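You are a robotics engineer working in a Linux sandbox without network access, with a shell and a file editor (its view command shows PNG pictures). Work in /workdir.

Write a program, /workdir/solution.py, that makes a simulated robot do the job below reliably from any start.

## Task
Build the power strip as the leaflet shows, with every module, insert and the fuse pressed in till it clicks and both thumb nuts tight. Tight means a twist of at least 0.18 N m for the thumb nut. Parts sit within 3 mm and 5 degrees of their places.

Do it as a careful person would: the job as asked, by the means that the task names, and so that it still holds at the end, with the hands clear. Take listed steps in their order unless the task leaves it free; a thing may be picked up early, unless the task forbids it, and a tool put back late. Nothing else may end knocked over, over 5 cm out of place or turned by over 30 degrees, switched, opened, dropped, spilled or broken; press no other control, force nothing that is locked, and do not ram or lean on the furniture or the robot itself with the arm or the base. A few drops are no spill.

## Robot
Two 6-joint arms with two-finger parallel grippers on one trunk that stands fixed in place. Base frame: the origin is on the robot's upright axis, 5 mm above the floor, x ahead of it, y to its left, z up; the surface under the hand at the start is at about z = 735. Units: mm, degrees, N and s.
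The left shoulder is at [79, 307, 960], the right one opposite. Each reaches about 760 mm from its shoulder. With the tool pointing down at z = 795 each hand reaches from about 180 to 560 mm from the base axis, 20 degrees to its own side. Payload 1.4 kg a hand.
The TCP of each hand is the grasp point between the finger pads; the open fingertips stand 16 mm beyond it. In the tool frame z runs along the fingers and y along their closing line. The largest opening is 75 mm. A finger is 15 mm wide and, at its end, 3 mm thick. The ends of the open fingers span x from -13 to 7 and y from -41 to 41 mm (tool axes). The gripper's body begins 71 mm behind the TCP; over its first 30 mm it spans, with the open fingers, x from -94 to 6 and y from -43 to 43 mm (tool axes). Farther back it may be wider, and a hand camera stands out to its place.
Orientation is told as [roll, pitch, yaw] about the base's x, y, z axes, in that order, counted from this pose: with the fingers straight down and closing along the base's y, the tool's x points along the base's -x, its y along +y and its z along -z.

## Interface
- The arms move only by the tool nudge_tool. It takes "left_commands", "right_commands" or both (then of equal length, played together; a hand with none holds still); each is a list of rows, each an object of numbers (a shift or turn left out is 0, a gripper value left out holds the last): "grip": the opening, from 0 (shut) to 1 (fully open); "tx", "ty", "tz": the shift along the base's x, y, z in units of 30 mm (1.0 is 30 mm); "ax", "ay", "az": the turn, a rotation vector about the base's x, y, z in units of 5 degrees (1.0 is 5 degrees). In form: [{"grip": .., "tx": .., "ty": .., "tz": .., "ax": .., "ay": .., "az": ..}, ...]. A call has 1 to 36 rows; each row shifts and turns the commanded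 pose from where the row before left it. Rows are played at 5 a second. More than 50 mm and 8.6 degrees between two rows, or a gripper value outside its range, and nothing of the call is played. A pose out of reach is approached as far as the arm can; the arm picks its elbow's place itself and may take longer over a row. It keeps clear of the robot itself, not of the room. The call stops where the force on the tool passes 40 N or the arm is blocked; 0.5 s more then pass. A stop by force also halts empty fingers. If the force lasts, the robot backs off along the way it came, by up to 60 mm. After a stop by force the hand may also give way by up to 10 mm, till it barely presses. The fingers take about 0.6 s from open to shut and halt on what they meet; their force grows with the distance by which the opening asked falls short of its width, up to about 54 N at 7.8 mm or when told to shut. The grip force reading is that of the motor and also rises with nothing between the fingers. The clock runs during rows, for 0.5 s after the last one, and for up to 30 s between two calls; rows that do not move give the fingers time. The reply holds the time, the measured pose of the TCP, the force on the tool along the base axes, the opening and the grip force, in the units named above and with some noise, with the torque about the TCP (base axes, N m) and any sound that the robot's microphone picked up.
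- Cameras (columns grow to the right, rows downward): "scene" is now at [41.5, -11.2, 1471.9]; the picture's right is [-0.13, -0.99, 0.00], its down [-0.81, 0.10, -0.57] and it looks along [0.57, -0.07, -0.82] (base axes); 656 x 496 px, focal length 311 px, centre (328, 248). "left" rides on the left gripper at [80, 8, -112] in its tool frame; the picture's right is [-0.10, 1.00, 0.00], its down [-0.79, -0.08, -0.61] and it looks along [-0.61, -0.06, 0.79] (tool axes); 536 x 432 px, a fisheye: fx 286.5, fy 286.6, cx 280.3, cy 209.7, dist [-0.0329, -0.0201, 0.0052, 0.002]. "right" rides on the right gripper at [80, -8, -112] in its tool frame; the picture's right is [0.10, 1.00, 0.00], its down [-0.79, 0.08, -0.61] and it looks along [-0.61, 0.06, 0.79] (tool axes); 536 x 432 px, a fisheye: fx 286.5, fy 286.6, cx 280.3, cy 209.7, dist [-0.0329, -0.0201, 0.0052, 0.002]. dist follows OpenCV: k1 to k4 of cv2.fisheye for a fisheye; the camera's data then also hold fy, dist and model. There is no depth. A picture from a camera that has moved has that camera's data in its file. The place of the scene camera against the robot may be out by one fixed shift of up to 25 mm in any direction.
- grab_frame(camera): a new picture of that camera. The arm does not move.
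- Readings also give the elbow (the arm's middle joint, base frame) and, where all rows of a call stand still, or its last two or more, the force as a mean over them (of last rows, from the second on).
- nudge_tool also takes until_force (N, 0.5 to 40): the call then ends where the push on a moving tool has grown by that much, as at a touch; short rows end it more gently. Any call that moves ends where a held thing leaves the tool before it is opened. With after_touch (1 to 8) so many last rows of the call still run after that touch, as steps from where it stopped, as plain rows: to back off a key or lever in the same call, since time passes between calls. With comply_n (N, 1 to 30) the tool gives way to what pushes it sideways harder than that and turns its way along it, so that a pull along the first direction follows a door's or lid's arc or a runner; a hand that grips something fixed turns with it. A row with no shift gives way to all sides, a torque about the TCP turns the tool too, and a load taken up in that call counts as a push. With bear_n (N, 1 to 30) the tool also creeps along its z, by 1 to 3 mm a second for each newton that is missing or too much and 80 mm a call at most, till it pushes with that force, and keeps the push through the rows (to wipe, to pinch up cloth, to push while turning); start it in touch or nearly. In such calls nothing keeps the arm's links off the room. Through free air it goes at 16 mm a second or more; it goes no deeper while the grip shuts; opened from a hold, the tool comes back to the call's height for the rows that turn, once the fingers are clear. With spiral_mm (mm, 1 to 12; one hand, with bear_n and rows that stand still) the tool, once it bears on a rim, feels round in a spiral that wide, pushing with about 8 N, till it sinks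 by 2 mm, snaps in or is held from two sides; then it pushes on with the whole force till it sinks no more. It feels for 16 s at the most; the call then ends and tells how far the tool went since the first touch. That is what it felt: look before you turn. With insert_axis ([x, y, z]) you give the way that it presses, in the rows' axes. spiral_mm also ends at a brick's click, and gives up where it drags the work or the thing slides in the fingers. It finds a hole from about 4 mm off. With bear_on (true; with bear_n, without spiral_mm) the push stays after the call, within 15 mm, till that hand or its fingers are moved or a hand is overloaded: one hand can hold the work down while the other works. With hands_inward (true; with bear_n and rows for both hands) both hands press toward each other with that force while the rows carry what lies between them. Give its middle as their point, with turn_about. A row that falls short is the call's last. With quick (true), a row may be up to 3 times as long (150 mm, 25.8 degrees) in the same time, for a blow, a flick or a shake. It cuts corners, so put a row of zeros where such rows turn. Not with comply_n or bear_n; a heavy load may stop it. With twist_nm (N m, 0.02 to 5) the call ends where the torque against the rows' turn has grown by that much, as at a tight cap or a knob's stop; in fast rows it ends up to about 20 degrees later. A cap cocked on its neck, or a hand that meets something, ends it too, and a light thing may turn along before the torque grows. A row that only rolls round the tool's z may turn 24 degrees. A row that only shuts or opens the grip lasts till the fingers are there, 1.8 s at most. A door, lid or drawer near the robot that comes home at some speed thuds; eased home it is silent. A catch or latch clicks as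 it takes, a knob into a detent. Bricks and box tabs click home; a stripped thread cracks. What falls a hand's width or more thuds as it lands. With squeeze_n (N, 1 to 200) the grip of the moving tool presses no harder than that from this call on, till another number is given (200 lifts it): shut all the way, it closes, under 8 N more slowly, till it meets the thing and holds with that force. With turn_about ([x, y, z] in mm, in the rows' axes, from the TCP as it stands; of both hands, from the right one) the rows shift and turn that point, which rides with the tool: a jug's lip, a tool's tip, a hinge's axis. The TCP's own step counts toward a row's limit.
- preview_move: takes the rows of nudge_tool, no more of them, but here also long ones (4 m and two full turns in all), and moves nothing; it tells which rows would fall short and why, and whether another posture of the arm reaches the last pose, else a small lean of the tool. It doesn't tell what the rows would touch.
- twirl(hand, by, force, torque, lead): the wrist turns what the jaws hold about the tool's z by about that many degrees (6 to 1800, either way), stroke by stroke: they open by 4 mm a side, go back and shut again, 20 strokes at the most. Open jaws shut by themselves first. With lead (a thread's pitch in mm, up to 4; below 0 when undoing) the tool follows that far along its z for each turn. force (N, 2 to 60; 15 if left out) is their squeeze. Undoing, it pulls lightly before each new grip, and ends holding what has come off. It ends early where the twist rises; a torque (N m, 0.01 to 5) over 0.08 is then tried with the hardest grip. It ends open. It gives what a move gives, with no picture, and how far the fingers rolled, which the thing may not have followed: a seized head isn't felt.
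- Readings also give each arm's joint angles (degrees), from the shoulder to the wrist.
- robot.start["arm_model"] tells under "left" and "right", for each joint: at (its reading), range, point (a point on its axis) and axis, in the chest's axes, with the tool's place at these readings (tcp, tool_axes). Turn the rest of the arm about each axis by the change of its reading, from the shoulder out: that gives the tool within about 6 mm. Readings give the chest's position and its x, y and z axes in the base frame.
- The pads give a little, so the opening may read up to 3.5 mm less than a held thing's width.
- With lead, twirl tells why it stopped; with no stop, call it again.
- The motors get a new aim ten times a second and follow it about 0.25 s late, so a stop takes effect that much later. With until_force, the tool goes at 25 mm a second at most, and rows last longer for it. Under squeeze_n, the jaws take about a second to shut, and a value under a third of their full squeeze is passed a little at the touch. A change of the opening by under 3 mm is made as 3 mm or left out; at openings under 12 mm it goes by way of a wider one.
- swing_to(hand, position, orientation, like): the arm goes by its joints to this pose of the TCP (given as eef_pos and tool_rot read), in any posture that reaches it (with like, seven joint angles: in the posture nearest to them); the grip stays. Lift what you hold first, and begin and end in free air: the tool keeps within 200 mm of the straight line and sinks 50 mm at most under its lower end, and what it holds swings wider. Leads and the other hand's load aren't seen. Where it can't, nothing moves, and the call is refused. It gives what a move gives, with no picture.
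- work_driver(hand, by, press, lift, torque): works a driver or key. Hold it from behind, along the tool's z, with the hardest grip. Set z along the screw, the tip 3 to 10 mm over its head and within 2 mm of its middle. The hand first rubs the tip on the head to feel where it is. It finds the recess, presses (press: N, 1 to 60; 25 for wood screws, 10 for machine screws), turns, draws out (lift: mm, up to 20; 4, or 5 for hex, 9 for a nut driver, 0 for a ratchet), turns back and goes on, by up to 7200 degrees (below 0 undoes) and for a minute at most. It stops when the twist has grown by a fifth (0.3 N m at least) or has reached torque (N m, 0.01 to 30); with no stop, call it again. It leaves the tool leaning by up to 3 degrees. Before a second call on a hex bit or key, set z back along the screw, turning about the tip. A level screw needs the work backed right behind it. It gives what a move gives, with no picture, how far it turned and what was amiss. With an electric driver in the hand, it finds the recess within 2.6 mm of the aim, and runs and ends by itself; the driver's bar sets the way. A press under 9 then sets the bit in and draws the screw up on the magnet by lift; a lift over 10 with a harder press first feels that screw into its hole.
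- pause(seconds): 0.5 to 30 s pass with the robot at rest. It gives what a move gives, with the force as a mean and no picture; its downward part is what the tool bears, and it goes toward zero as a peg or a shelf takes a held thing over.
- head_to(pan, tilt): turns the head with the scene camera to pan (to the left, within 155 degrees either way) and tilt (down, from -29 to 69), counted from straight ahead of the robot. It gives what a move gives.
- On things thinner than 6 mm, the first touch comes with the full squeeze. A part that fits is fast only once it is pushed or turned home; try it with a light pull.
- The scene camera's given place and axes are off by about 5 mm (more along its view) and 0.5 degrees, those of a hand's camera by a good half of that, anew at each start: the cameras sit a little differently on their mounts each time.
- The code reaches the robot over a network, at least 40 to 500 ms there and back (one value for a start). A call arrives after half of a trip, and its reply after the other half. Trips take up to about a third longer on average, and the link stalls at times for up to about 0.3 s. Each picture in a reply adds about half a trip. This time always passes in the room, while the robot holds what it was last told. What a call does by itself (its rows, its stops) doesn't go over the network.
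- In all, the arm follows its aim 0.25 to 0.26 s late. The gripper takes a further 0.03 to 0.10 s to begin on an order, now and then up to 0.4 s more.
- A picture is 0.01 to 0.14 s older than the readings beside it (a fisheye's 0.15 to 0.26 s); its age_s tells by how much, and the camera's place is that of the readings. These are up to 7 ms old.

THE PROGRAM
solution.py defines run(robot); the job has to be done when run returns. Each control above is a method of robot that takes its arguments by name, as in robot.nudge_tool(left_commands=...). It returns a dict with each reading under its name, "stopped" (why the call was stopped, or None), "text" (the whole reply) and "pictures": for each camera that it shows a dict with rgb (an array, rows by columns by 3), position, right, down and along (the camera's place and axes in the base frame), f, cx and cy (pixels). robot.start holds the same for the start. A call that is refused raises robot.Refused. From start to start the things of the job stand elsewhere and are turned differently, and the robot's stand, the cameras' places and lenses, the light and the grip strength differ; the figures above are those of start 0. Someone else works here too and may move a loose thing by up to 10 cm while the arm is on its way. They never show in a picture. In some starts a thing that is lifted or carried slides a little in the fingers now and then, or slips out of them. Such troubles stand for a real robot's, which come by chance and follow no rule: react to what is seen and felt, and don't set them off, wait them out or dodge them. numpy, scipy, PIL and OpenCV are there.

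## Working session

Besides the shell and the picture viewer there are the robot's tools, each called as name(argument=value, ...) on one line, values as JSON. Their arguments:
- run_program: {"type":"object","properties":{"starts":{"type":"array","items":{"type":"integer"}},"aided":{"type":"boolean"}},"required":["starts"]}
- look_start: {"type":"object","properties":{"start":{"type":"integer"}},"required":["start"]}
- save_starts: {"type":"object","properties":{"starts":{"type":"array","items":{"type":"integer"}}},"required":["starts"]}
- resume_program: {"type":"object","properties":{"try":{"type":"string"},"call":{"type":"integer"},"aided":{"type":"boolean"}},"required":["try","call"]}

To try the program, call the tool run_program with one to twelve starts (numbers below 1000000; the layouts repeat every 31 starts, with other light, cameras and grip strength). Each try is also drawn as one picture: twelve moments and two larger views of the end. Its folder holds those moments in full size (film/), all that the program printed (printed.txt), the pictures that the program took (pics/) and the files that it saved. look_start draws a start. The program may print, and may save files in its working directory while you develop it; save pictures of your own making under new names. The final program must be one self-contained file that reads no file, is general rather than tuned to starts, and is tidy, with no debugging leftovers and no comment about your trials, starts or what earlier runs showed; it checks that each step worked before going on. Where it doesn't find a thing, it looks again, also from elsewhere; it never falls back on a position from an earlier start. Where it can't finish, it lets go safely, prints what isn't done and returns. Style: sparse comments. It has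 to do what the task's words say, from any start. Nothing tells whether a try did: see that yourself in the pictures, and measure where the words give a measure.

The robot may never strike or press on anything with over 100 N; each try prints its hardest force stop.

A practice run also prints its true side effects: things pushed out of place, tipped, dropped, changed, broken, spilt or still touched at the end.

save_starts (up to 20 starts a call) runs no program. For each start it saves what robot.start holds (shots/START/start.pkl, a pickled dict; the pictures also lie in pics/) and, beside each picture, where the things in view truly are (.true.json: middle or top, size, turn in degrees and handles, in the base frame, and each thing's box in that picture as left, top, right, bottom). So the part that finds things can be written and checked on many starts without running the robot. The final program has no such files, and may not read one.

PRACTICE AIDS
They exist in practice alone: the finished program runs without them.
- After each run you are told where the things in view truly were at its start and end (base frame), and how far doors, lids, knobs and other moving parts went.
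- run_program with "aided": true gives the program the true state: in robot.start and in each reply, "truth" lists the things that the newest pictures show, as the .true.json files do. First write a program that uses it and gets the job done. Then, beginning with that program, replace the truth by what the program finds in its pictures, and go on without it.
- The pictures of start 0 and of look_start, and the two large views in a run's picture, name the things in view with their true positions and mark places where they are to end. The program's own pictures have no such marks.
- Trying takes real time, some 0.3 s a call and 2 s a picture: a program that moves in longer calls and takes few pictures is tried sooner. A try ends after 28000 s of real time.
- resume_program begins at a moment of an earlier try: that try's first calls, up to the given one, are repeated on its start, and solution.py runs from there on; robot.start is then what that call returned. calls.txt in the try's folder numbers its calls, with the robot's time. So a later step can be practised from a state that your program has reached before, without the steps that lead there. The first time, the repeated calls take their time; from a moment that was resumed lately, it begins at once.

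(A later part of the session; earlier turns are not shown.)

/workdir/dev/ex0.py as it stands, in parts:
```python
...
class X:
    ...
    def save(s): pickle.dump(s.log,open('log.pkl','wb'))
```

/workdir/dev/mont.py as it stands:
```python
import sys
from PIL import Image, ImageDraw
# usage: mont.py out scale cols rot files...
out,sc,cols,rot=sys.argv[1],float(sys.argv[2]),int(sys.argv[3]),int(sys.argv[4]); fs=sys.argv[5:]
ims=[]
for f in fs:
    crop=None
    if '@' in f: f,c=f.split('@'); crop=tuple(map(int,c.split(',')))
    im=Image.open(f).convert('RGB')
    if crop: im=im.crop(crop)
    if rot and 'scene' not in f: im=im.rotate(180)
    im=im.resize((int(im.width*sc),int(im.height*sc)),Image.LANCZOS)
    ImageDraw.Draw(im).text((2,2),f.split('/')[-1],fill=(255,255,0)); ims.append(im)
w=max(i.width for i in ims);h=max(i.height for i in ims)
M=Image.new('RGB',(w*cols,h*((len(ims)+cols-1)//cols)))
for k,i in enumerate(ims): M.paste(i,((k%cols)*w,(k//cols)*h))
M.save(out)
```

View /tmp/a.png

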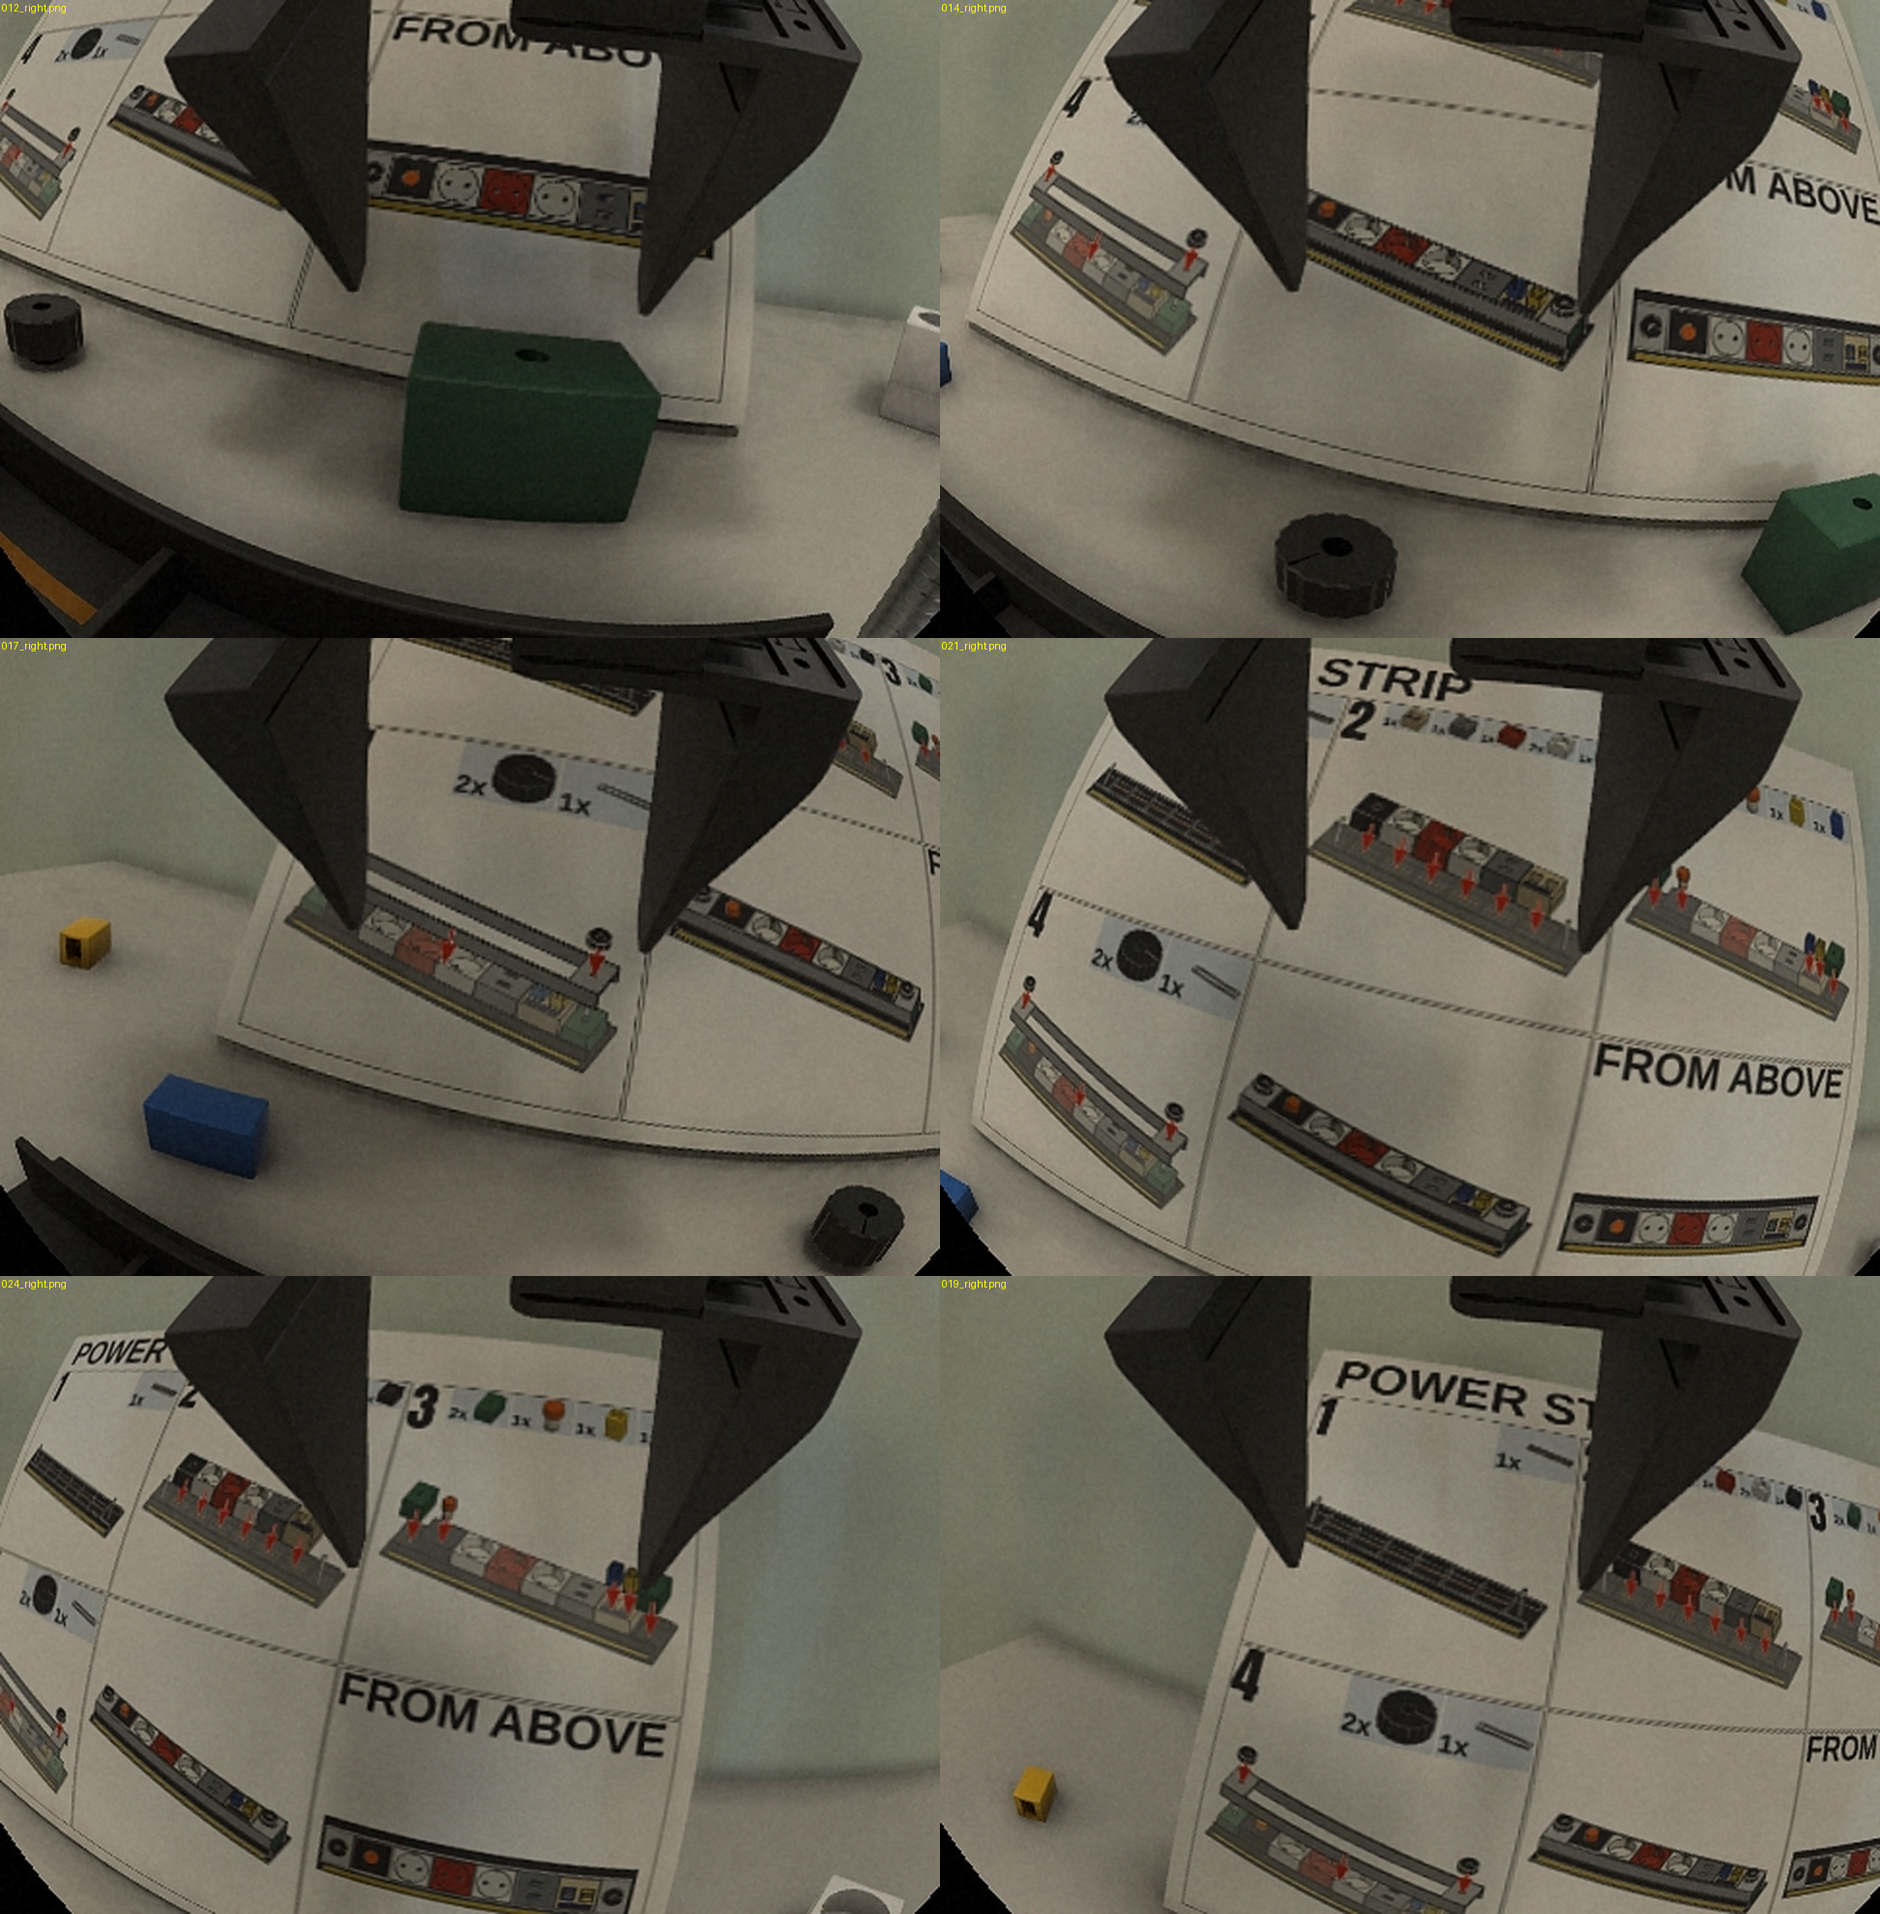

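```bash
cd /workdir/runs/004_start2/pics; python3 /workdir/dev/mont.py /tmp/a.png 2 2 1 029_right.png@50,0,536,330 034_right.png@50,0,536,330 037_right.png@50,0,536,330 039_right.png@50,0,536,330; python3 -c "
from PIL import Image
import numpy as np
a=np.array(Image.open('/tmp/a.png')).astype(float); Image.fromarray((255*(a/255)**0.6).astype('uint8')).save('/tmp/a.png')"
```

```text
(no output)
```

View /tmp/a.png

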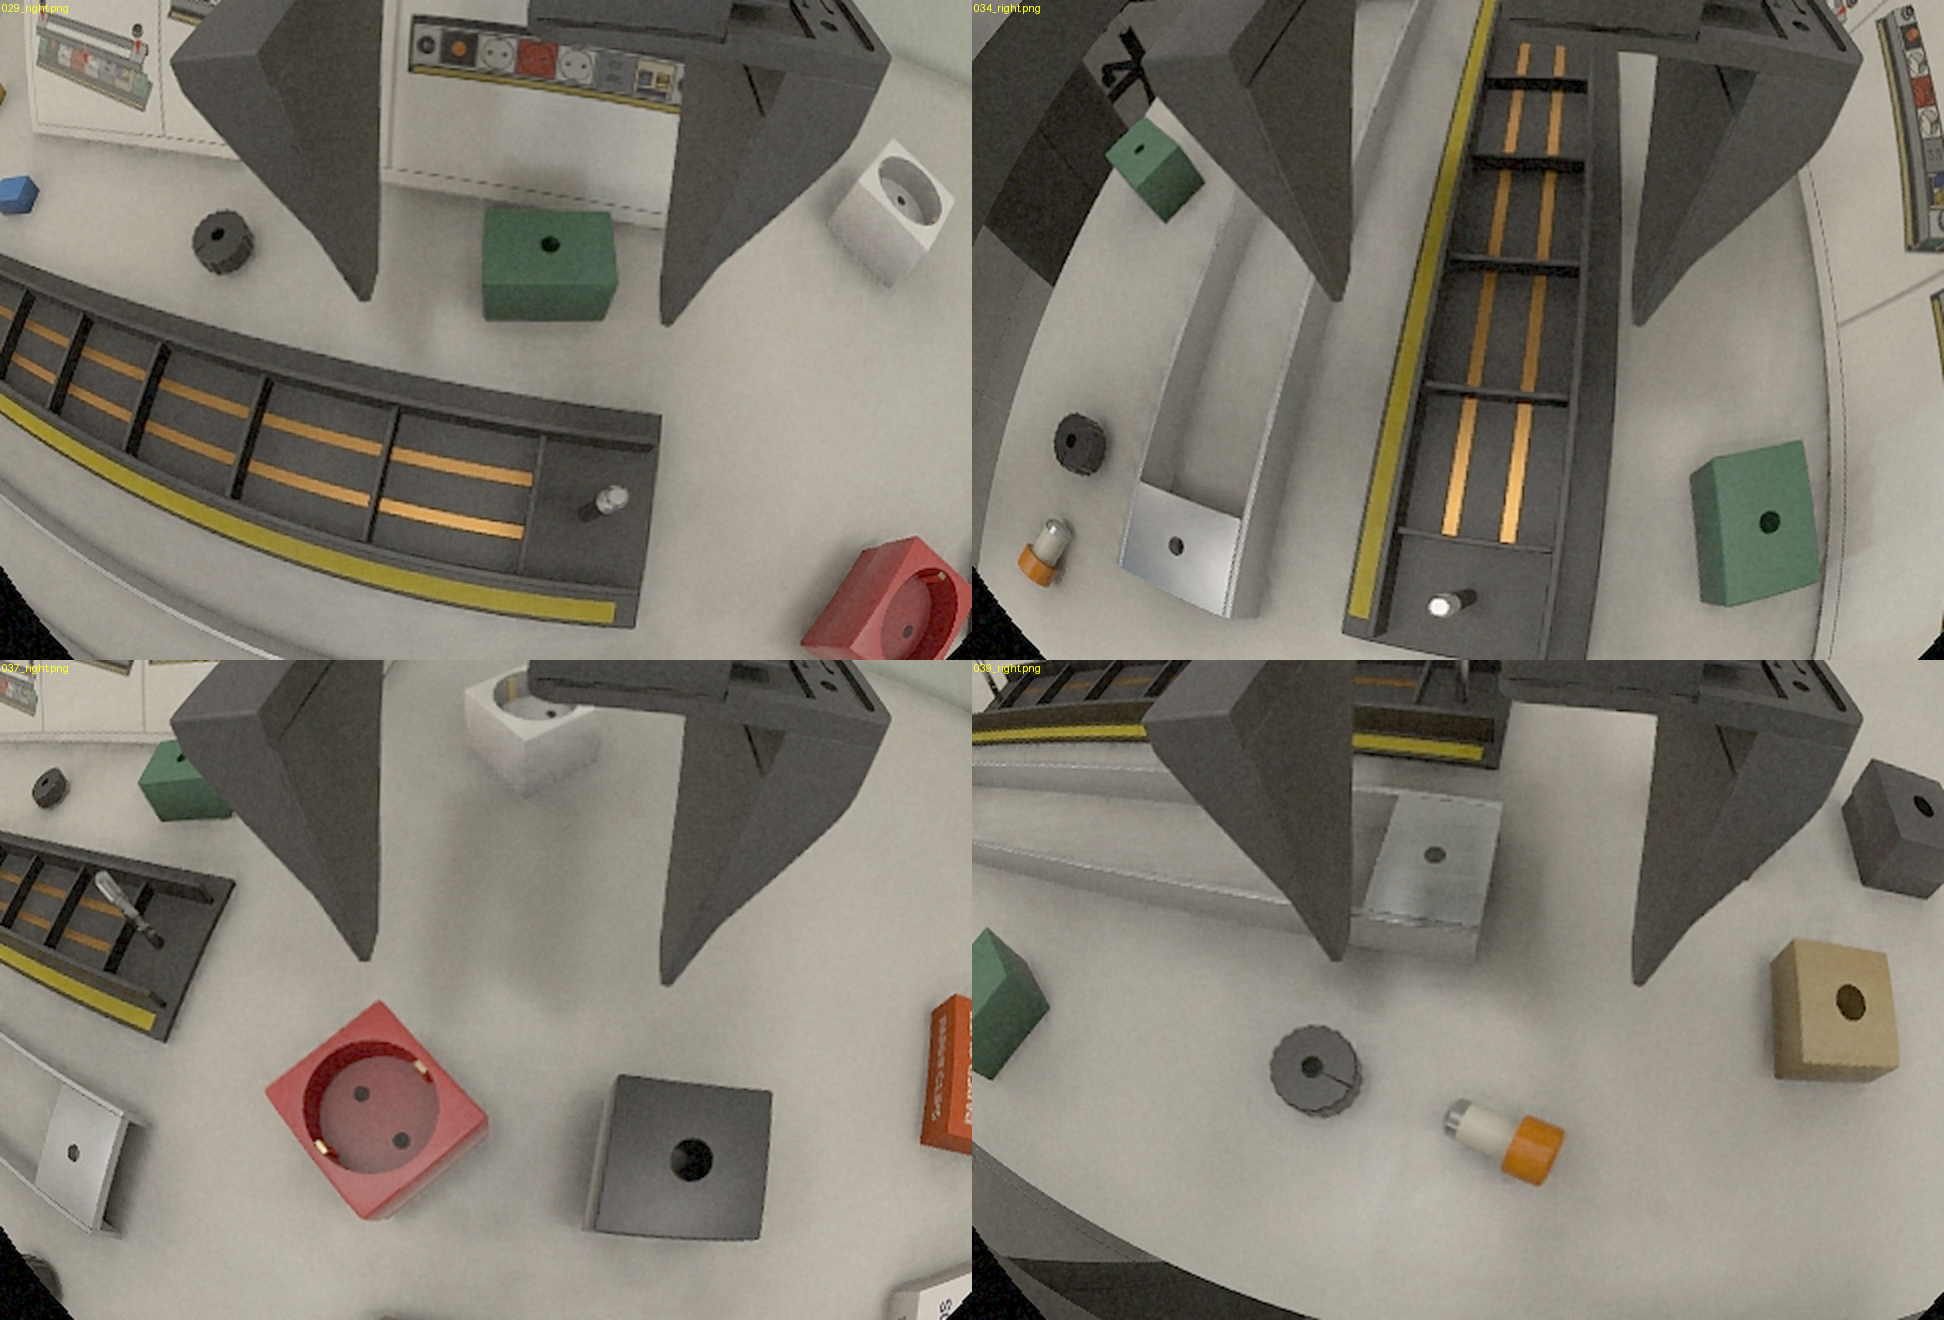

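```bash
cd /workdir; cat > dev/kin.py <<'EOF'
import numpy as np, pickle, os, time
from scipy.spatial.transform import Rotation as Rot
R0=np.diag([-1.,1,-1])
def rpy(r,p,y): return Rot.from_euler('xyz',[r,p,y],degrees=True).as_matrix()@R0
def rv(R): return Rot.from_matrix(R).as_rotvec(degrees=True)
def rot(v): return Rot.from_rotvec(v,degrees=True).as_matrix()
def Rx(a):
    c,s=np.cos(np.radians(a)),np.sin(np.radians(a)); return np.array([[1,0,0],[0,c,-s],[0,s,c]])
def Ry(a):
    c,s=np.cos(np.radians(a)),np.sin(np.radians(a)); return np.array([[c,0,s],[0,1,0],[-s,0,c]])
def Rz(a):
    c,s=np.cos(np.radians(a)),np.sin(np.radians(a)); return np.array([[c,-s,0],[s,c,0],[0,0,1]])
SIDE={'left':1,'right':-1}
def fk(h,q):
    R=Rz(q[0]); p=np.array([60,300.*SIDE[h],960])+R@[20,0,0]
    R=R@Ry(q[1]); p=p+R@[0,0,264]
    R=R@Ry(q[2]); p=p+R@[-60,0,245]
    R=R@Ry(q[3]); p=p+R@[0,0,74]
    R=R@Rx(q[4])@Rz(q[5]); return p+R@[44,0,166.4],R
def ik(h,p,R):
    w=np.array(p)-R@[44,0,166.4]-[60,300.*SIDE[h],960]
    a=np.degrees(np.arctan2(w[1],w[0])); M=Rz(-a)@R
    q4=np.degrees(np.arcsin(np.clip(-M[1,2],-1,1))); ph=np.degrees(np.arctan2(M[0,2],M[2,2]))%360
    q5=np.degrees(np.arctan2(M[1,0],M[1,1]))
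    r=np.hypot(w[0],w[1])-20-74*np.sin(np.radians(ph)); z=w[2]-74*np.cos(np.radians(ph))
    L=np.hypot(60,245); c=(r*r+z*z-264**2-L*L)/(2*264*L)
    if abs(c)>1: return None
    e=np.arccos(c); q1=np.degrees(np.arctan2(r,z)-np.arctan2(L*np.sin(e),264+L*c)); q2=np.degrees(e+np.arctan2(60,245))
    return np.array([a,q1,q2,ph-q1-q2,q4,q5])
def okq(q): return q is not None and abs(q[3])<86 and abs(q[4])<85 and abs(q[5])<116 and 25<q[2]<170
def qread(h,j):
    s=-SIDE[h]; return np.array([s*j[0],j[1],j[3],j[4],s*(j[5]-90),s*j[6]])
class X:
    def __init__(s,robot):
        s.r=robot; s.last=robot.start; s.log=[]; s.cmd={h:s.pose(h) for h in SIDE}; s.moves=[]
    def pose(s,h): return np.array(s.last[h+'_eef_pos']),rpy(*s.last[h+'_tool_rot'])
    def play(s,h,poses,grip=None,still=2,**kw):
        rows=[];p0,Ra=s.cmd[h]
        for p,R in poses:
            rows.append(dict(zip(['tx','ty','tz','ax','ay','az'],map(float,np.r_[(p-p0)/30,rv(R@Ra.T)/5])))); p0,Ra=p,R
        rows+=[{} for _ in range(still)]
        if grip is not None: rows[0]['grip']=grip
        s.cmd[h]=(p0,Ra)
        for i in range(0,len(rows),36):
            s.last=s.r.nudge_tool(**{h+'_commands':rows[i:i+36]},**kw)
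            if s.last['stopped']: break
        p1,R1=s.pose(h); qc=ik(h,p0,Ra); qm=ik(h,p1,R1)
        s.moves.append((h,qc,qm,{k:v for k,v in s.last.items() if k not in('pictures','truth')}))
        if s.verbose: print(h[0],np.round(p0),'err',np.round(p1-p0,1),'dq',None if qc is None or qm is None else np.round(qm-qc,2),s.last[h+'_force'],s.last[h+'_finger_gap'],s.extra())
    verbose=True
    def extra(s):
        return {k:v for k,v in s.last.items() if v is not None and not k.startswith(('left_','right_','chest','head','left joints','right joints')) and k not in('t','text','truth','pictures')} or ''
    def go(s,h,p,R,**kw):
        qa=ik(h,*s.cmd[h]); qb=ik(h,p,R)
        if not okq(qb): print('unreachable',p,qb); return False
        n=1
        while True:
            P=[fk(h,qa+(qb-qa)*(.5-.5*np.cos(np.pi*i/n))) for i in range(n+1)]
            if all(np.linalg.norm(a[0]-b[0])<45 and np.linalg.norm(rv(a[1]@b[1].T))<8.2 for a,b in zip(P,P[1:])): break
            n+=1
        s.play(h,P[1:],**kw); return True
    def rel(s,h,d,step=20,**kw):
        d=np.array(d,float); n=max(1,int(np.ceil(np.linalg.norm(d)/step))); p,R=s.cmd[h]
        s.play(h,[(p+d*(i+1)/n,R) for i in range(n)],**kw)
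    def snap(s,c,tag=''):
        r=s.r.grab_frame(camera=c); s.log.append((tag,c,r,{k:v for k,v in s.last.items() if k!='pictures'})); return r
    def save(s): pickle.dump((s.log,s.moves),open('log.pkl','wb'))
EOF
cat > /tmp/t.py <<'EOF'
import sys; sys.path.insert(0,'/workdir/dev')
from kin import *
L=pickle.load(open('/workdir/runs/004_start2/log.pkl','rb'))
np.set_printoptions(precision=3,suppress=True)
for tag,c,r,l in L[::3]:
  for h in SIDE:
    p=np.array(l[h+'_eef_pos']);R=rpy(*l[h+'_tool_rot'])
    print(h,np.round(ik(h,p,R)-qread(h,l[h+'_joint angles']),2))
  if c!='scene':
    P=r['pictures'][c]; print(R.T@(P['position']-p),R.T@P['right'],R.T@P['down'],R.T@P['along'])
EOF
python3 /tmp/t.py
cp dev/kin.py solution.py; cat >> solution.py <<'EOF'
def run(robot):
    x=X(robot)
    def view(h,t,yaw,pitch,dist,up=12,tag='',roll=0):
        R=Rz(yaw)@Ry(-pitch)@Rx(roll)@R0
        a=np.radians(37.7-up); d=np.array([-np.sin(a),-0.05*SIDE[h],np.cos(a)])
        p=np.array(t)-R@(np.array([80,8*SIDE[h],-112])+d*dist)
        if x.go(h,p+[0,0,50],R):
            x.go(h,p,R); x.snap(h,tag); x.rel(h,[0,0,50],still=0)
    x.go('right',[250,-480,980],rpy(0,0,-40))
    for yaw,pitch,dist,up in [(0,0,150,30),(32,0,160,18),(-58,0,160,18),(100,0,160,18),(32,40,130,25),(-20,45,130,25)]:
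        view('left',[389,335,760],yaw,pitch,dist,up,'data')
    for yaw,pitch,dist,up in [(0,0,150,30),(-39,0,160,18),(51,0,160,18),(51,40,130,25),(-39,45,130,25)]:
        view('left',[498,366,760],yaw,pitch,dist,up,'charger')
    for yaw,pitch,dist,up in [(0,0,150,30),(23,0,160,18),(-67,0,160,18),(23,45,130,25),(-60,45,130,25)]:
        view('left',[416,206,760],yaw,pitch,dist,up,'white')
    for yaw,pitch,dist,up in [(22,20,130,30),(22,45,100,30),(50,45,100,30),(0,45,100,30)]:
        view('left',[601,238,745],yaw,pitch,dist,up,'yellow')
    for yaw,pitch,dist,up in [(-10,10,135,30),(-79,30,125,30),(-40,30,125,30)]:
        view('left',[520,107,745],yaw,pitch,dist,up,'blue')
    for yaw,pitch,dist,up in [(0,0,200,25),(-90,0,200,25),(-90,40,170,25),(-45,40,170,25),(0,40,170,25)]:
        view('left',[435,100,760],yaw,pitch,dist,up,'chan')
    for yaw,pitch,dist,up in [(0,0,190,25),(-90,0,170,25),(-90,45,130,25),(-45,40,170,25)]:
        view('left',[340,105,745],yaw,pitch,dist,up,'cover')
    x.go('left',[300,100,950],rpy(0,0,0))
    x.go('left',[250,480,980],rpy(0,0,40))
    x.go('right',[420,-220,900],rpy(0,-50,0))
    x.go('right',[575,-225,830],rpy(0,-50,0)); x.snap('right','leaf')
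    x.go('right',[585,-235,890],rpy(0,-45,0)); x.snap('right','leaf')
    x.go('right',[595,-80,850],rpy(0,-50,0)); x.snap('right','leaf')
    x.go('right',[610,-210,950],rpy(0,-55,0)); x.snap('right','leaf')
    x.go('right',[420,-220,900],rpy(0,-50,0))
    for yaw,pitch,dist,up in [(0,0,140,30),(90,0,140,30),(90,40,110,30),(-60,40,110,30)]:
        view('right',[244,-250,745],yaw,pitch,dist,up,'fuse')
    x.save()
EOF
```

```text
left [ 0.04  0.02 -0.05  0.1  -0.04 -0.06]
right [ 0.01 -0.02 -0.02  0.04 -0.01  0.11]
left [ 0.04  0.02 -0.05  0.1  -0.04 -0.06]
right [-0.02 -0.04  0.03 -0.    0.07  0.06]
[  79.937   -7.405 -110.919] [ 0.097  0.995 -0.   ] [-0.787  0.077 -0.612] [-0.609  0.06   0.791]
left [ 0.04  0.02 -0.05  0.1  -0.04 -0.06]
right [ 0.   -0.05  0.04 -0.01  0.02 -0.01]
[  79.951   -7.222 -111.28 ] [0.097 0.995 0.   ] [-0.787  0.076 -0.612] [-0.609  0.059  0.791]
left [ 0.04  0.02 -0.05  0.1  -0.04 -0.06]
right [ 0.02 -0.08  0.03 -0.04 -0.03  0.  ]
left [ 0.04  0.02 -0.05  0.1  -0.04 -0.06]
right [-0.07 -0.1   0.27 -0.1  -0.04 -0.07]
[  80.134   -7.148 -111.153] [0.097 0.995 0.   ] [-0.787  0.077 -0.612] [-0.609  0.059  0.791]
left [ 0.05  0.   -0.03  0.1  -0.04 -0.05]
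right [ 0.01  0.02 -0.08  0.   -0.08  0.01]
[  80.576   -7.536 -111.324] [0.097 0.995 0.   ] [-0.787  0.077 -0.612] [-0.609  0.059  0.791]
```

run_program(starts=[2], aided=true)

```text
start 2: the program ran to its end; ended at 234 s after 145 calls; force stops 0; side effects: none; picture: runs/005_start2/film.png
truly, at the start (base frame, mm): module channel middle [435.0, -65.0, 763.0], turned -92.0 degrees; end block middle [237.0, -70.0, 750.0], turned -121.0 degrees; end block middle [520.0, -215.0, 750.0], turned 8.0 degrees; strip cover middle [334.0, -71.0, 745.0], turned -92.0 degrees; fuse module middle [379.0, -460.0, 753.0], turned 89.0 degrees; mains module middle [416.0, 206.0, 753.0], turned 113.0 degrees; mains module middle [381.0, -365.0, 753.0], turned -127.0 degrees; mains module middle [574.0, -387.0, 753.0], turned -44.0 degrees; charger module middle [498.0, 366.0, 753.0], turned 141.0 degrees; data module middle [389.0, 335.0, 753.0], turned -58.0 degrees; data insert middle [520.0, 107.0, 741.0], turned -79.0 degrees; data insert middle [601.0, 238.0, 741.0], turned 22.0 degrees; fuse carrier middle [239.0, -279.0, 742.0], turned 123.0 degrees; thumb nut middle [513.0, -74.0, 741.0], turned 145.0 degrees; thumb nut middle [250.0, -221.0, 741.0], turned -104.0 degrees; fuse block middle [287.0, -398.0, 744.0], turned -93.0 degrees
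truly, at the end (base frame, mm): module channel middle [435.0, -65.0, 763.0], turned -92.0 degrees; end block middle [237.0, -70.0, 750.0], turned -121.0 degrees; end block middle [520.0, -215.0, 750.0], turned 8.0 degrees; strip cover middle [334.0, -71.0, 745.0], turned -92.0 degrees; fuse module middle [379.0, -460.0, 753.0], turned 89.0 degrees; mains module middle [416.0, 206.0, 753.0], turned 113.0 degrees; mains module middle [381.0, -365.0, 753.0], turned -127.0 degrees; mains module middle [574.0, -387.0, 753.0], turned -44.0 degrees; charger module middle [498.0, 366.0, 753.0], turned 141.0 degrees; data module middle [389.0, 335.0, 753.0], turned -58.0 degrees; data insert middle [520.0, 107.0, 741.0], turned -79.0 degrees; data insert middle [601.0, 238.0, 741.0], turned 22.0 degrees; fuse carrier middle [239.0, -278.0, 742.0], turned 123.0 degrees; thumb nut middle [513.0, -74.0, 741.0], turned 145.0 degrees; thumb nut middle [250.0, -221.0, 741.0], turned -104.0 degrees; fuse block middle [287.0, -398.0, 744.0], turned -93.0 degrees
-0.7  6.9] dq [ 0.23 -1.18 -0.6   1.33  0.39  0.42] [1.0, 1.1, 0.9] 75.1 
l [339. 107. 864.] err [-2.2  1.8 -2.8] dq [0.16 0.22 0.15 0.4  0.29 0.39] [-0.7, 0.9, -1.5] 75.1 
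l [300. 100. 950.] err [-0.1  0.8  3.4] dq [ 0.28 -0.45 -0.19  0.3   0.5   0.78] [-1.3, 0.2, -1.2] 75.1 
l [250. 480. 980.] err [ 3.5 -0.3 -0.3] dq [-0.49  0.79 -0.78  0.29 -0.01 -0.49] [1.3, -0.3, 0.5] 75.1 
r [ 420. -220.  900.] err [ 0.3 -1.6 -2.2] dq [-0.37  0.54 -0.4   0.53 -0.34 -0.29] [0.2, 1.0, 0.1] 75.1 
r [ 575. -225.  830.] err [-2.   2.3  1.8] dq [ 0.38 -0.54  0.57 -0.18  0.42  0.48] [-1.9, -0.7, 1.5] 75.1 
r [ 585. -235.  890.] err [ -4.5   2.  -14.4] dq [ 0.42  1.2   0.74 -0.36  0.52  0.46] [0.2, 0.6, -1.0] 75.1 
r [595. -80. 850.] err [-0.7 -4.4  3.6] dq [-0.28 -0.86  0.78 -0.08  0.18 -0.37] [-1.9, -1.3, 0.6] 75.1 
r [ 610. -210.  950.] err [ 0.9  2.8 -8.4] dq [ 0.23  1.14 -0.24 -0.18  0.03  0.49] [2.7, 0.4, 0.4] 75.1 
r [ 420. -220.  900.] err [ 0.7 -1.5 -3. ] dq [-0.27  0.86 -0.64  0.69 -0.14 -0.37] [2.1, 0.7, 0.8] 75.1 
r [ 305. -249.  822.] err [0.4 0.6 0.8] dq [ 0.36 -0.5   0.33 -0.37  0.4   0.16] [-1.2, 0.5, 0.1] 75.1 
r [ 305. -249.  772.] err [3.9 1.3 4.3] dq [ 0.4  -0.79 -0.4   0.35  0.45  0.2 ] [0.9, 0.2, 1.4] 75.1 
r [ 305. -249.  822.] err [-3.  -0.5 -4.5] dq [ 0.3   0.78  0.4  -0.38  0.47  0.1 ] [0.9, 0.4, -2.6] 75.1 
r [ 243. -189.  822.] err [ 0.7  0.1 -1. ] dq [-0.12  0.85 -0.57  0.21  0.11  0.68] [0.7, -0.1, -0.1] 75.1 
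r [ 243. -189.  772.] err [2.7 1.8 2. ] dq [-0.14 -0.13 -0.61  0.38  0.04  0.46] [0.1, 0.0, 0.5] 75.1 
r [ 243. -189.  822.] err [-2.4 -3.4 -3.3] dq [-0.27  0.74  0.32 -0.07  0.08  0.24] [-0.6, -0.3, -1.3] 75.1 
r [ 241. -198.  835.] err [-0.7 -1.  -0.7] dq [ 0.44  0.57 -0.65  0.84  0.89  0.26] [0.8, -0.2, 0.8] 75.1 
r [ 242. -198.  785.] err [3.8 0.4 2. ] dq [ 0.59 -0.56 -0.5   0.2   0.86  0.46] [-1.3, 1.0, 1.4] 75.1 
r [ 242. -198.  835.] err [-3.9 -1.4 -4.2] dq [ 0.24  0.48  0.55 -0.22  0.58 -0.01] [0.6, 0.1, -0.7] 75.1 
r [ 272. -294.  835.] err [-56.9  42.3 -15.5] dq [ -7.48  -0.88   0.94  -0.17 -45.6  -90.54] [-1.1, -0.8, 0.4] 75.1 {'right hand out of reach, approached as far as the arm can': "row 15 (row 15: the arm would meet the robot's body; short by 2.0 mm and 4.0 degrees)"}
r [ 272. -294.  785.] err [-51.5  41.  -10.8] dq [-7.480e+00 -1.550e+00  7.000e-02  7.800e-01 -4.470e+01 -9.051e+01] [-0.5, -0.7, 5.1] 75.1 
r [ 272. -294.  835.] err [-58.   39.4 -18. ] dq [ -7.42  -0.14   1.1   -0.44 -44.65 -90.49] [-0.4, 0.2, -2.3] 75.1
```

```bash
cd /workdir; cat runs/005_start2/printed.txt | cut -c1-200 | head -42;  grep -n "unreach\|{" runs/005_start2/printed.txt | cut -c1-300
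cat > dev/sh.py <<'EOF'
import sys,pickle,numpy as np,cv2
# sh.py log out scale cols crop idx...
L=pickle.load(open(sys.argv[1],'rb')); L=L[0] if isinstance(L,tuple) else L
sc=float(sys.argv[3]);cols=int(sys.argv[4]);x0,y0,x1,y1=map(int,sys.argv[5].split(','))
ims=[]
for i in map(int,sys.argv[6:]):
    tag,c,r,l=L[i]; a=r['pictures'][c]['rgb'][y0:y1,x0:x1]
    if c!='scene': a=a[::-1,::-1]
    a=cv2.resize((255*(a/255.)**0.65).astype('uint8'),None,fx=sc,fy=sc,interpolation=cv2.INTER_CUBIC)
    cv2.putText(a,f'{i} {tag}',(3,15),0,0.5,(255,255,0),1); ims.append(a)
while len(ims)%cols: ims.append(ims[0]*0)
cv2.imwrite(sys.argv[2],np.vstack([np.hstack(ims[i:i+cols]) for i in range(0,len(ims),cols)])[...,::-1])
EOF
python3 -c "
import pickle
print([(i,l[0]) for i,l in enumerate(pickle.load(open('runs/005_start2/log.pkl','rb'))[0])])"
python3 dev/sh.py runs/005_start2/log.pkl /tmp/a.png 2.2 4 180,0,380,200 0 1 2 3 4 5 6 7 8 9 10 11 12 13 14 15
```

```text
r [ 250. -480.  980.] err [ 3.9 -1.1 -1.9] dq [ 0.48  0.87 -0.55 -0.24  0.2   0.28] [2.1, -1.2, -0.1] 75.1 
l [449. 334. 847.] err [-3.6  2.6  3.1] dq [ 0.26 -1.    0.98 -0.01 -0.3   0.36] [-2.3, -0.9, -0.6] 75.1 
l [449. 334. 797.] err [3.1 2.8 6.4] dq [ 0.2  -0.91 -0.14  0.01 -0.31  0.3 ] [1.0, 0.3, -0.3] 75.1 
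l [449. 334. 847.] err [-3.3  1.8 -6.5] dq [ 0.12  0.53  0.8  -0.56 -0.37  0.22] [-0.6, -0.1, -0.2] 75.1 
l [411. 349. 849.] err [ 0.4 -0.2 -3.5] dq [-0.14  1.02 -0.66  0.31 -0.07  0.56] [1.6, -0.3, -0.1] 75.1 
l [411. 349. 799.] err [4.3 0.9 5.8] dq [-0.08 -0.42 -0.94  0.63 -0.06  0.53] [0.8, -0.6, 1.6] 75.1 
l [411. 349. 849.] err [-2.2 -0.6 -5.5] dq [-0.13  0.76  0.28 -0.24 -0.12  0.37] [-0.4, 0.5, -1.3] 75.1 
l [403. 313. 849.] err [ 0.7  1.3 -3.5] dq [ 0.22  1.16 -0.78  0.32 -0.11 -0.58] [0.9, 0.9, -0.4] 75.1 
l [403. 313. 799.] err [3.1 1.  5.8] dq [ 0.21 -0.43 -0.92  0.9  -0.08 -0.59] [-0.2, -0.7, 0.9] 75.1 
l [403. 313. 849.] err [-2.4  1.4 -5.5] dq [ 0.19  0.85  0.22 -0.23 -0.13 -0.52] [1.3, 0.6, -0.5] 75.1 
l [384. 361. 849.] err [ 0.1 -1.5 -2.3] dq [-0.37  0.89 -0.67  0.56 -0.22  0.23] [2.3, -0.2, 0.6] 75.1 
l [384. 361. 799.] err [ 2.9 -0.2  4.6] dq [-0.25 -0.57 -0.45  0.4  -0.11  0.16] [0.2, -0.4, 0.2] 75.1 
l [384. 361. 849.] err [-3.1 -1.6 -5.9] dq [-0.15  0.58  0.73 -0.61 -0.1   0.15] [0.3, -0.7, -1.4] 75.1 
l [415. 350. 854.] err [-0.5  0.  -2.5] dq [ 0.27  0.55 -0.35  0.51  0.46 -0.41] [1.5, -0.9, -0.4] 75.1 
l [415. 350. 804.] err [ 1.8 -0.4  4.7] dq [ 0.21 -0.86 -0.21  0.59  0.51 -0.38] [0.3, -0.1, 2.6] 75.1 
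l [415. 350. 854.] err [-2.6 -0.2 -4.5] dq [ 0.27  0.36  0.5  -0.3   0.51 -0.36] [-0.8, 0.0, -1.5] 75.1 
l [413. 325. 857.] err [ 0.4  0.3 -1.8] dq [-0.    0.6  -0.45  0.36 -0.16 -0.39] [1.2, 0.1, -1.0] 75.1 
l [413. 325. 807.] err [1.4 0.2 3.5] dq [-0.1  -0.61 -0.34  0.72 -0.25 -0.3 ] [0.1, 0.1, 1.2] 75.1 
l [413. 325. 857.] err [-3.1 -1.  -4.9] dq [-0.13  0.47  0.47 -0.22 -0.19 -0.26] [-0.1, -1.5, -2.2] 75.1 
unreachable [557.90207219 365.5        846.64747996] None
l [518. 350. 849.] err [-0.5  0.1  3.9] dq [ 0.29 -0.84  0.57 -0.19  0.68 -0.41] [-3.1, -0.4, -1.6] 75.1 
l [518. 350. 799.] err [2.9 0.3 7.9] dq [ 0.3  -0.83 -0.43  0.3   0.72 -0.31] [-0.5, 1.0, 0.1] 75.1 
l [518. 350. 849.] err [ -4.6   0.5 -11.8] dq [ 0.23  1.26  0.52 -0.17  0.32 -0.37] [-2.0, -0.1, -0.8] 75.1 
l [514. 386. 849.] err [ 0.4 -1.4  2.2] dq [-0.18 -0.42  0.27 -0.19  0.12  0.62] [-0.1, -0.4, -0.1] 75.1 
l [514. 386. 799.] err [ 2.4 -0.4  8.2] dq [-0.13 -1.17  0.22 -0.11  0.09  0.58] [-0.2, -0.2, 0.8] 75.1 
l [514. 386. 849.] err [ -4.7  -2.1 -11.1] dq [-0.12  0.53  1.73 -0.96  0.09  0.59] [-1.2, 0.4, -0.8] 75.1 
l [518. 388. 854.] err [-1.3  0.8 -5.3] dq [ 0.28  0.78 -0.3   0.34  0.53  0.3 ] [1.8, 0.2, -1.3] 75.1 
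l [518. 388. 804.] err [2.  0.  6.5] dq [ 0.15 -0.82 -0.23  0.42  0.54  0.26] [-0.4, -0.3, 1.1] 75.1 
l [518. 388. 854.] err [-3.  -0.5 -7.7] dq [ 0.15  0.55  0.74 -0.64  0.56  0.28] [0.1, 0.3, -0.2] 75.1 
l [517. 349. 857.] err [ 0.1 -0.4 -5.6] dq [-0.26  0.88 -0.34  0.07 -0.63 -0.27] [2.2, 0.6, 0.6] 75.1 
l [517. 349. 807.] err [2.6 0.8 5.8] dq [-0.18 -0.69 -0.32  0.33 -0.58 -0.09] [-1.3, 0.5, 0.5] 75.1 
l [517. 349. 857.] err [-3.1 -0.9 -7.3] dq [-0.21  0.47  0.77 -0.59 -0.6  -0.22] [-0.5, -0.5, -0.4] 75.1 
l [476. 206. 847.] err [-0.1  1.1  3.5] dq [ 0.29 -0.85  0.67 -0.33  0.51  0.49] [-3.7, 1.2, 0.0] 75.1 
l [476. 206. 797.] err [3.4 0.4 8. ] dq [ 0.3  -0.85 -0.45  0.38  0.53  0.5 ] [0.2, 0.4, 0.1] 75.1 
l [476. 206. 847.] err [-2.9  1.4 -7.7] dq [ 0.27  0.89  0.39 -0.17  0.53  0.47] [2.5, 0.4, -1.0] 75.1 
l [440. 216. 849.] err [-0.3 -1.  -4.3] dq [-0.13  0.92 -0.41  0.06  0.23  0.77] [2.1, -0.6, 0.2] 75.1 
l [440. 216. 799.] err [ 2.  -1.2  7. ] dq [-0.09 -1.06  0.01  0.09  0.23  0.71] [0.1, -0.2, 0.2] 75.1 
l [440. 216. 849.] err [-3.4 -0.6 -6.7] dq [-0.12  0.62  0.71 -0.55  0.25  0.68] [0.9, -0.1, -1.4] 75.1 
l [426. 182. 849.] err [-0.3  0.8 -3.9] dq [ 0.23  0.85 -0.4   0.19  0.22 -0.47] [1.1, 0.1, 0.2] 75.1 
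l [426. 182. 799.] err [ 1.5 -0.3  6.3] dq [ 0.17 -0.87 -0.19  0.42  0.2  -0.44] [0.2, -0.9, 0.7] 75.1 
l [426. 182. 849.] err [-2.7  1.6 -5.9] dq [ 0.16  0.78  0.26 -0.05  0.16 -0.34] [0.1, -0.1, -0.5] 75.1 
l [440. 215. 857.] err [-0.  -1.5 -2.5] dq [-0.09  0.63 -0.47  0.37  0.37  0.38] [1.9, -0.9, 0.0] 75.1 
20:unreachable [557.90207219 365.5        846.64747996] None
48:unreachable [650.75105297 256.48292805 832.21720929] None
58:unreachable [576.10286703  95.83826758 827.20268585] None
109:r [ 272. -294.  835.] err [-56.9  42.3 -15.5] dq [ -7.48  -0.88   0.94  -0.17 -45.6  -90.54] [-1.1, -0.8, 0.4] 75.1 {'right hand out of reach, approached as far as the arm can': "row 15 (row 15: the arm would meet the robot's body; short by 2.0 mm and 4.0 degrees)"}
[(0, 'data'), (1, 'data'), (2, 'data'), (3, 'data'), (4, 'data'), (5, 'data'), (6, 'charger'), (7, 'charger'), (8, 'charger'), (9, 'charger'), (10, 'white'), (11, 'white'), (12, 'white'), (13, 'white'), (14, 'white'), (15, 'yellow'), (16, 'yellow'), (17, 'yellow'), (18, 'blue'), (19, 'blue'), (20, 'chan'), (21, 'chan'), (22, 'chan'), (23, 'chan'), (24, 'chan'), (25, 'cover'), (26, 'cover'), (27, 'cover'), (28, 'cover'), (29, 'leaf'), (30, 'leaf'), (31, 'leaf'), (32, 'leaf'), (33, 'fuse'), (34, 'fuse'), (35, 'fuse'), (36, 'fuse')]
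```

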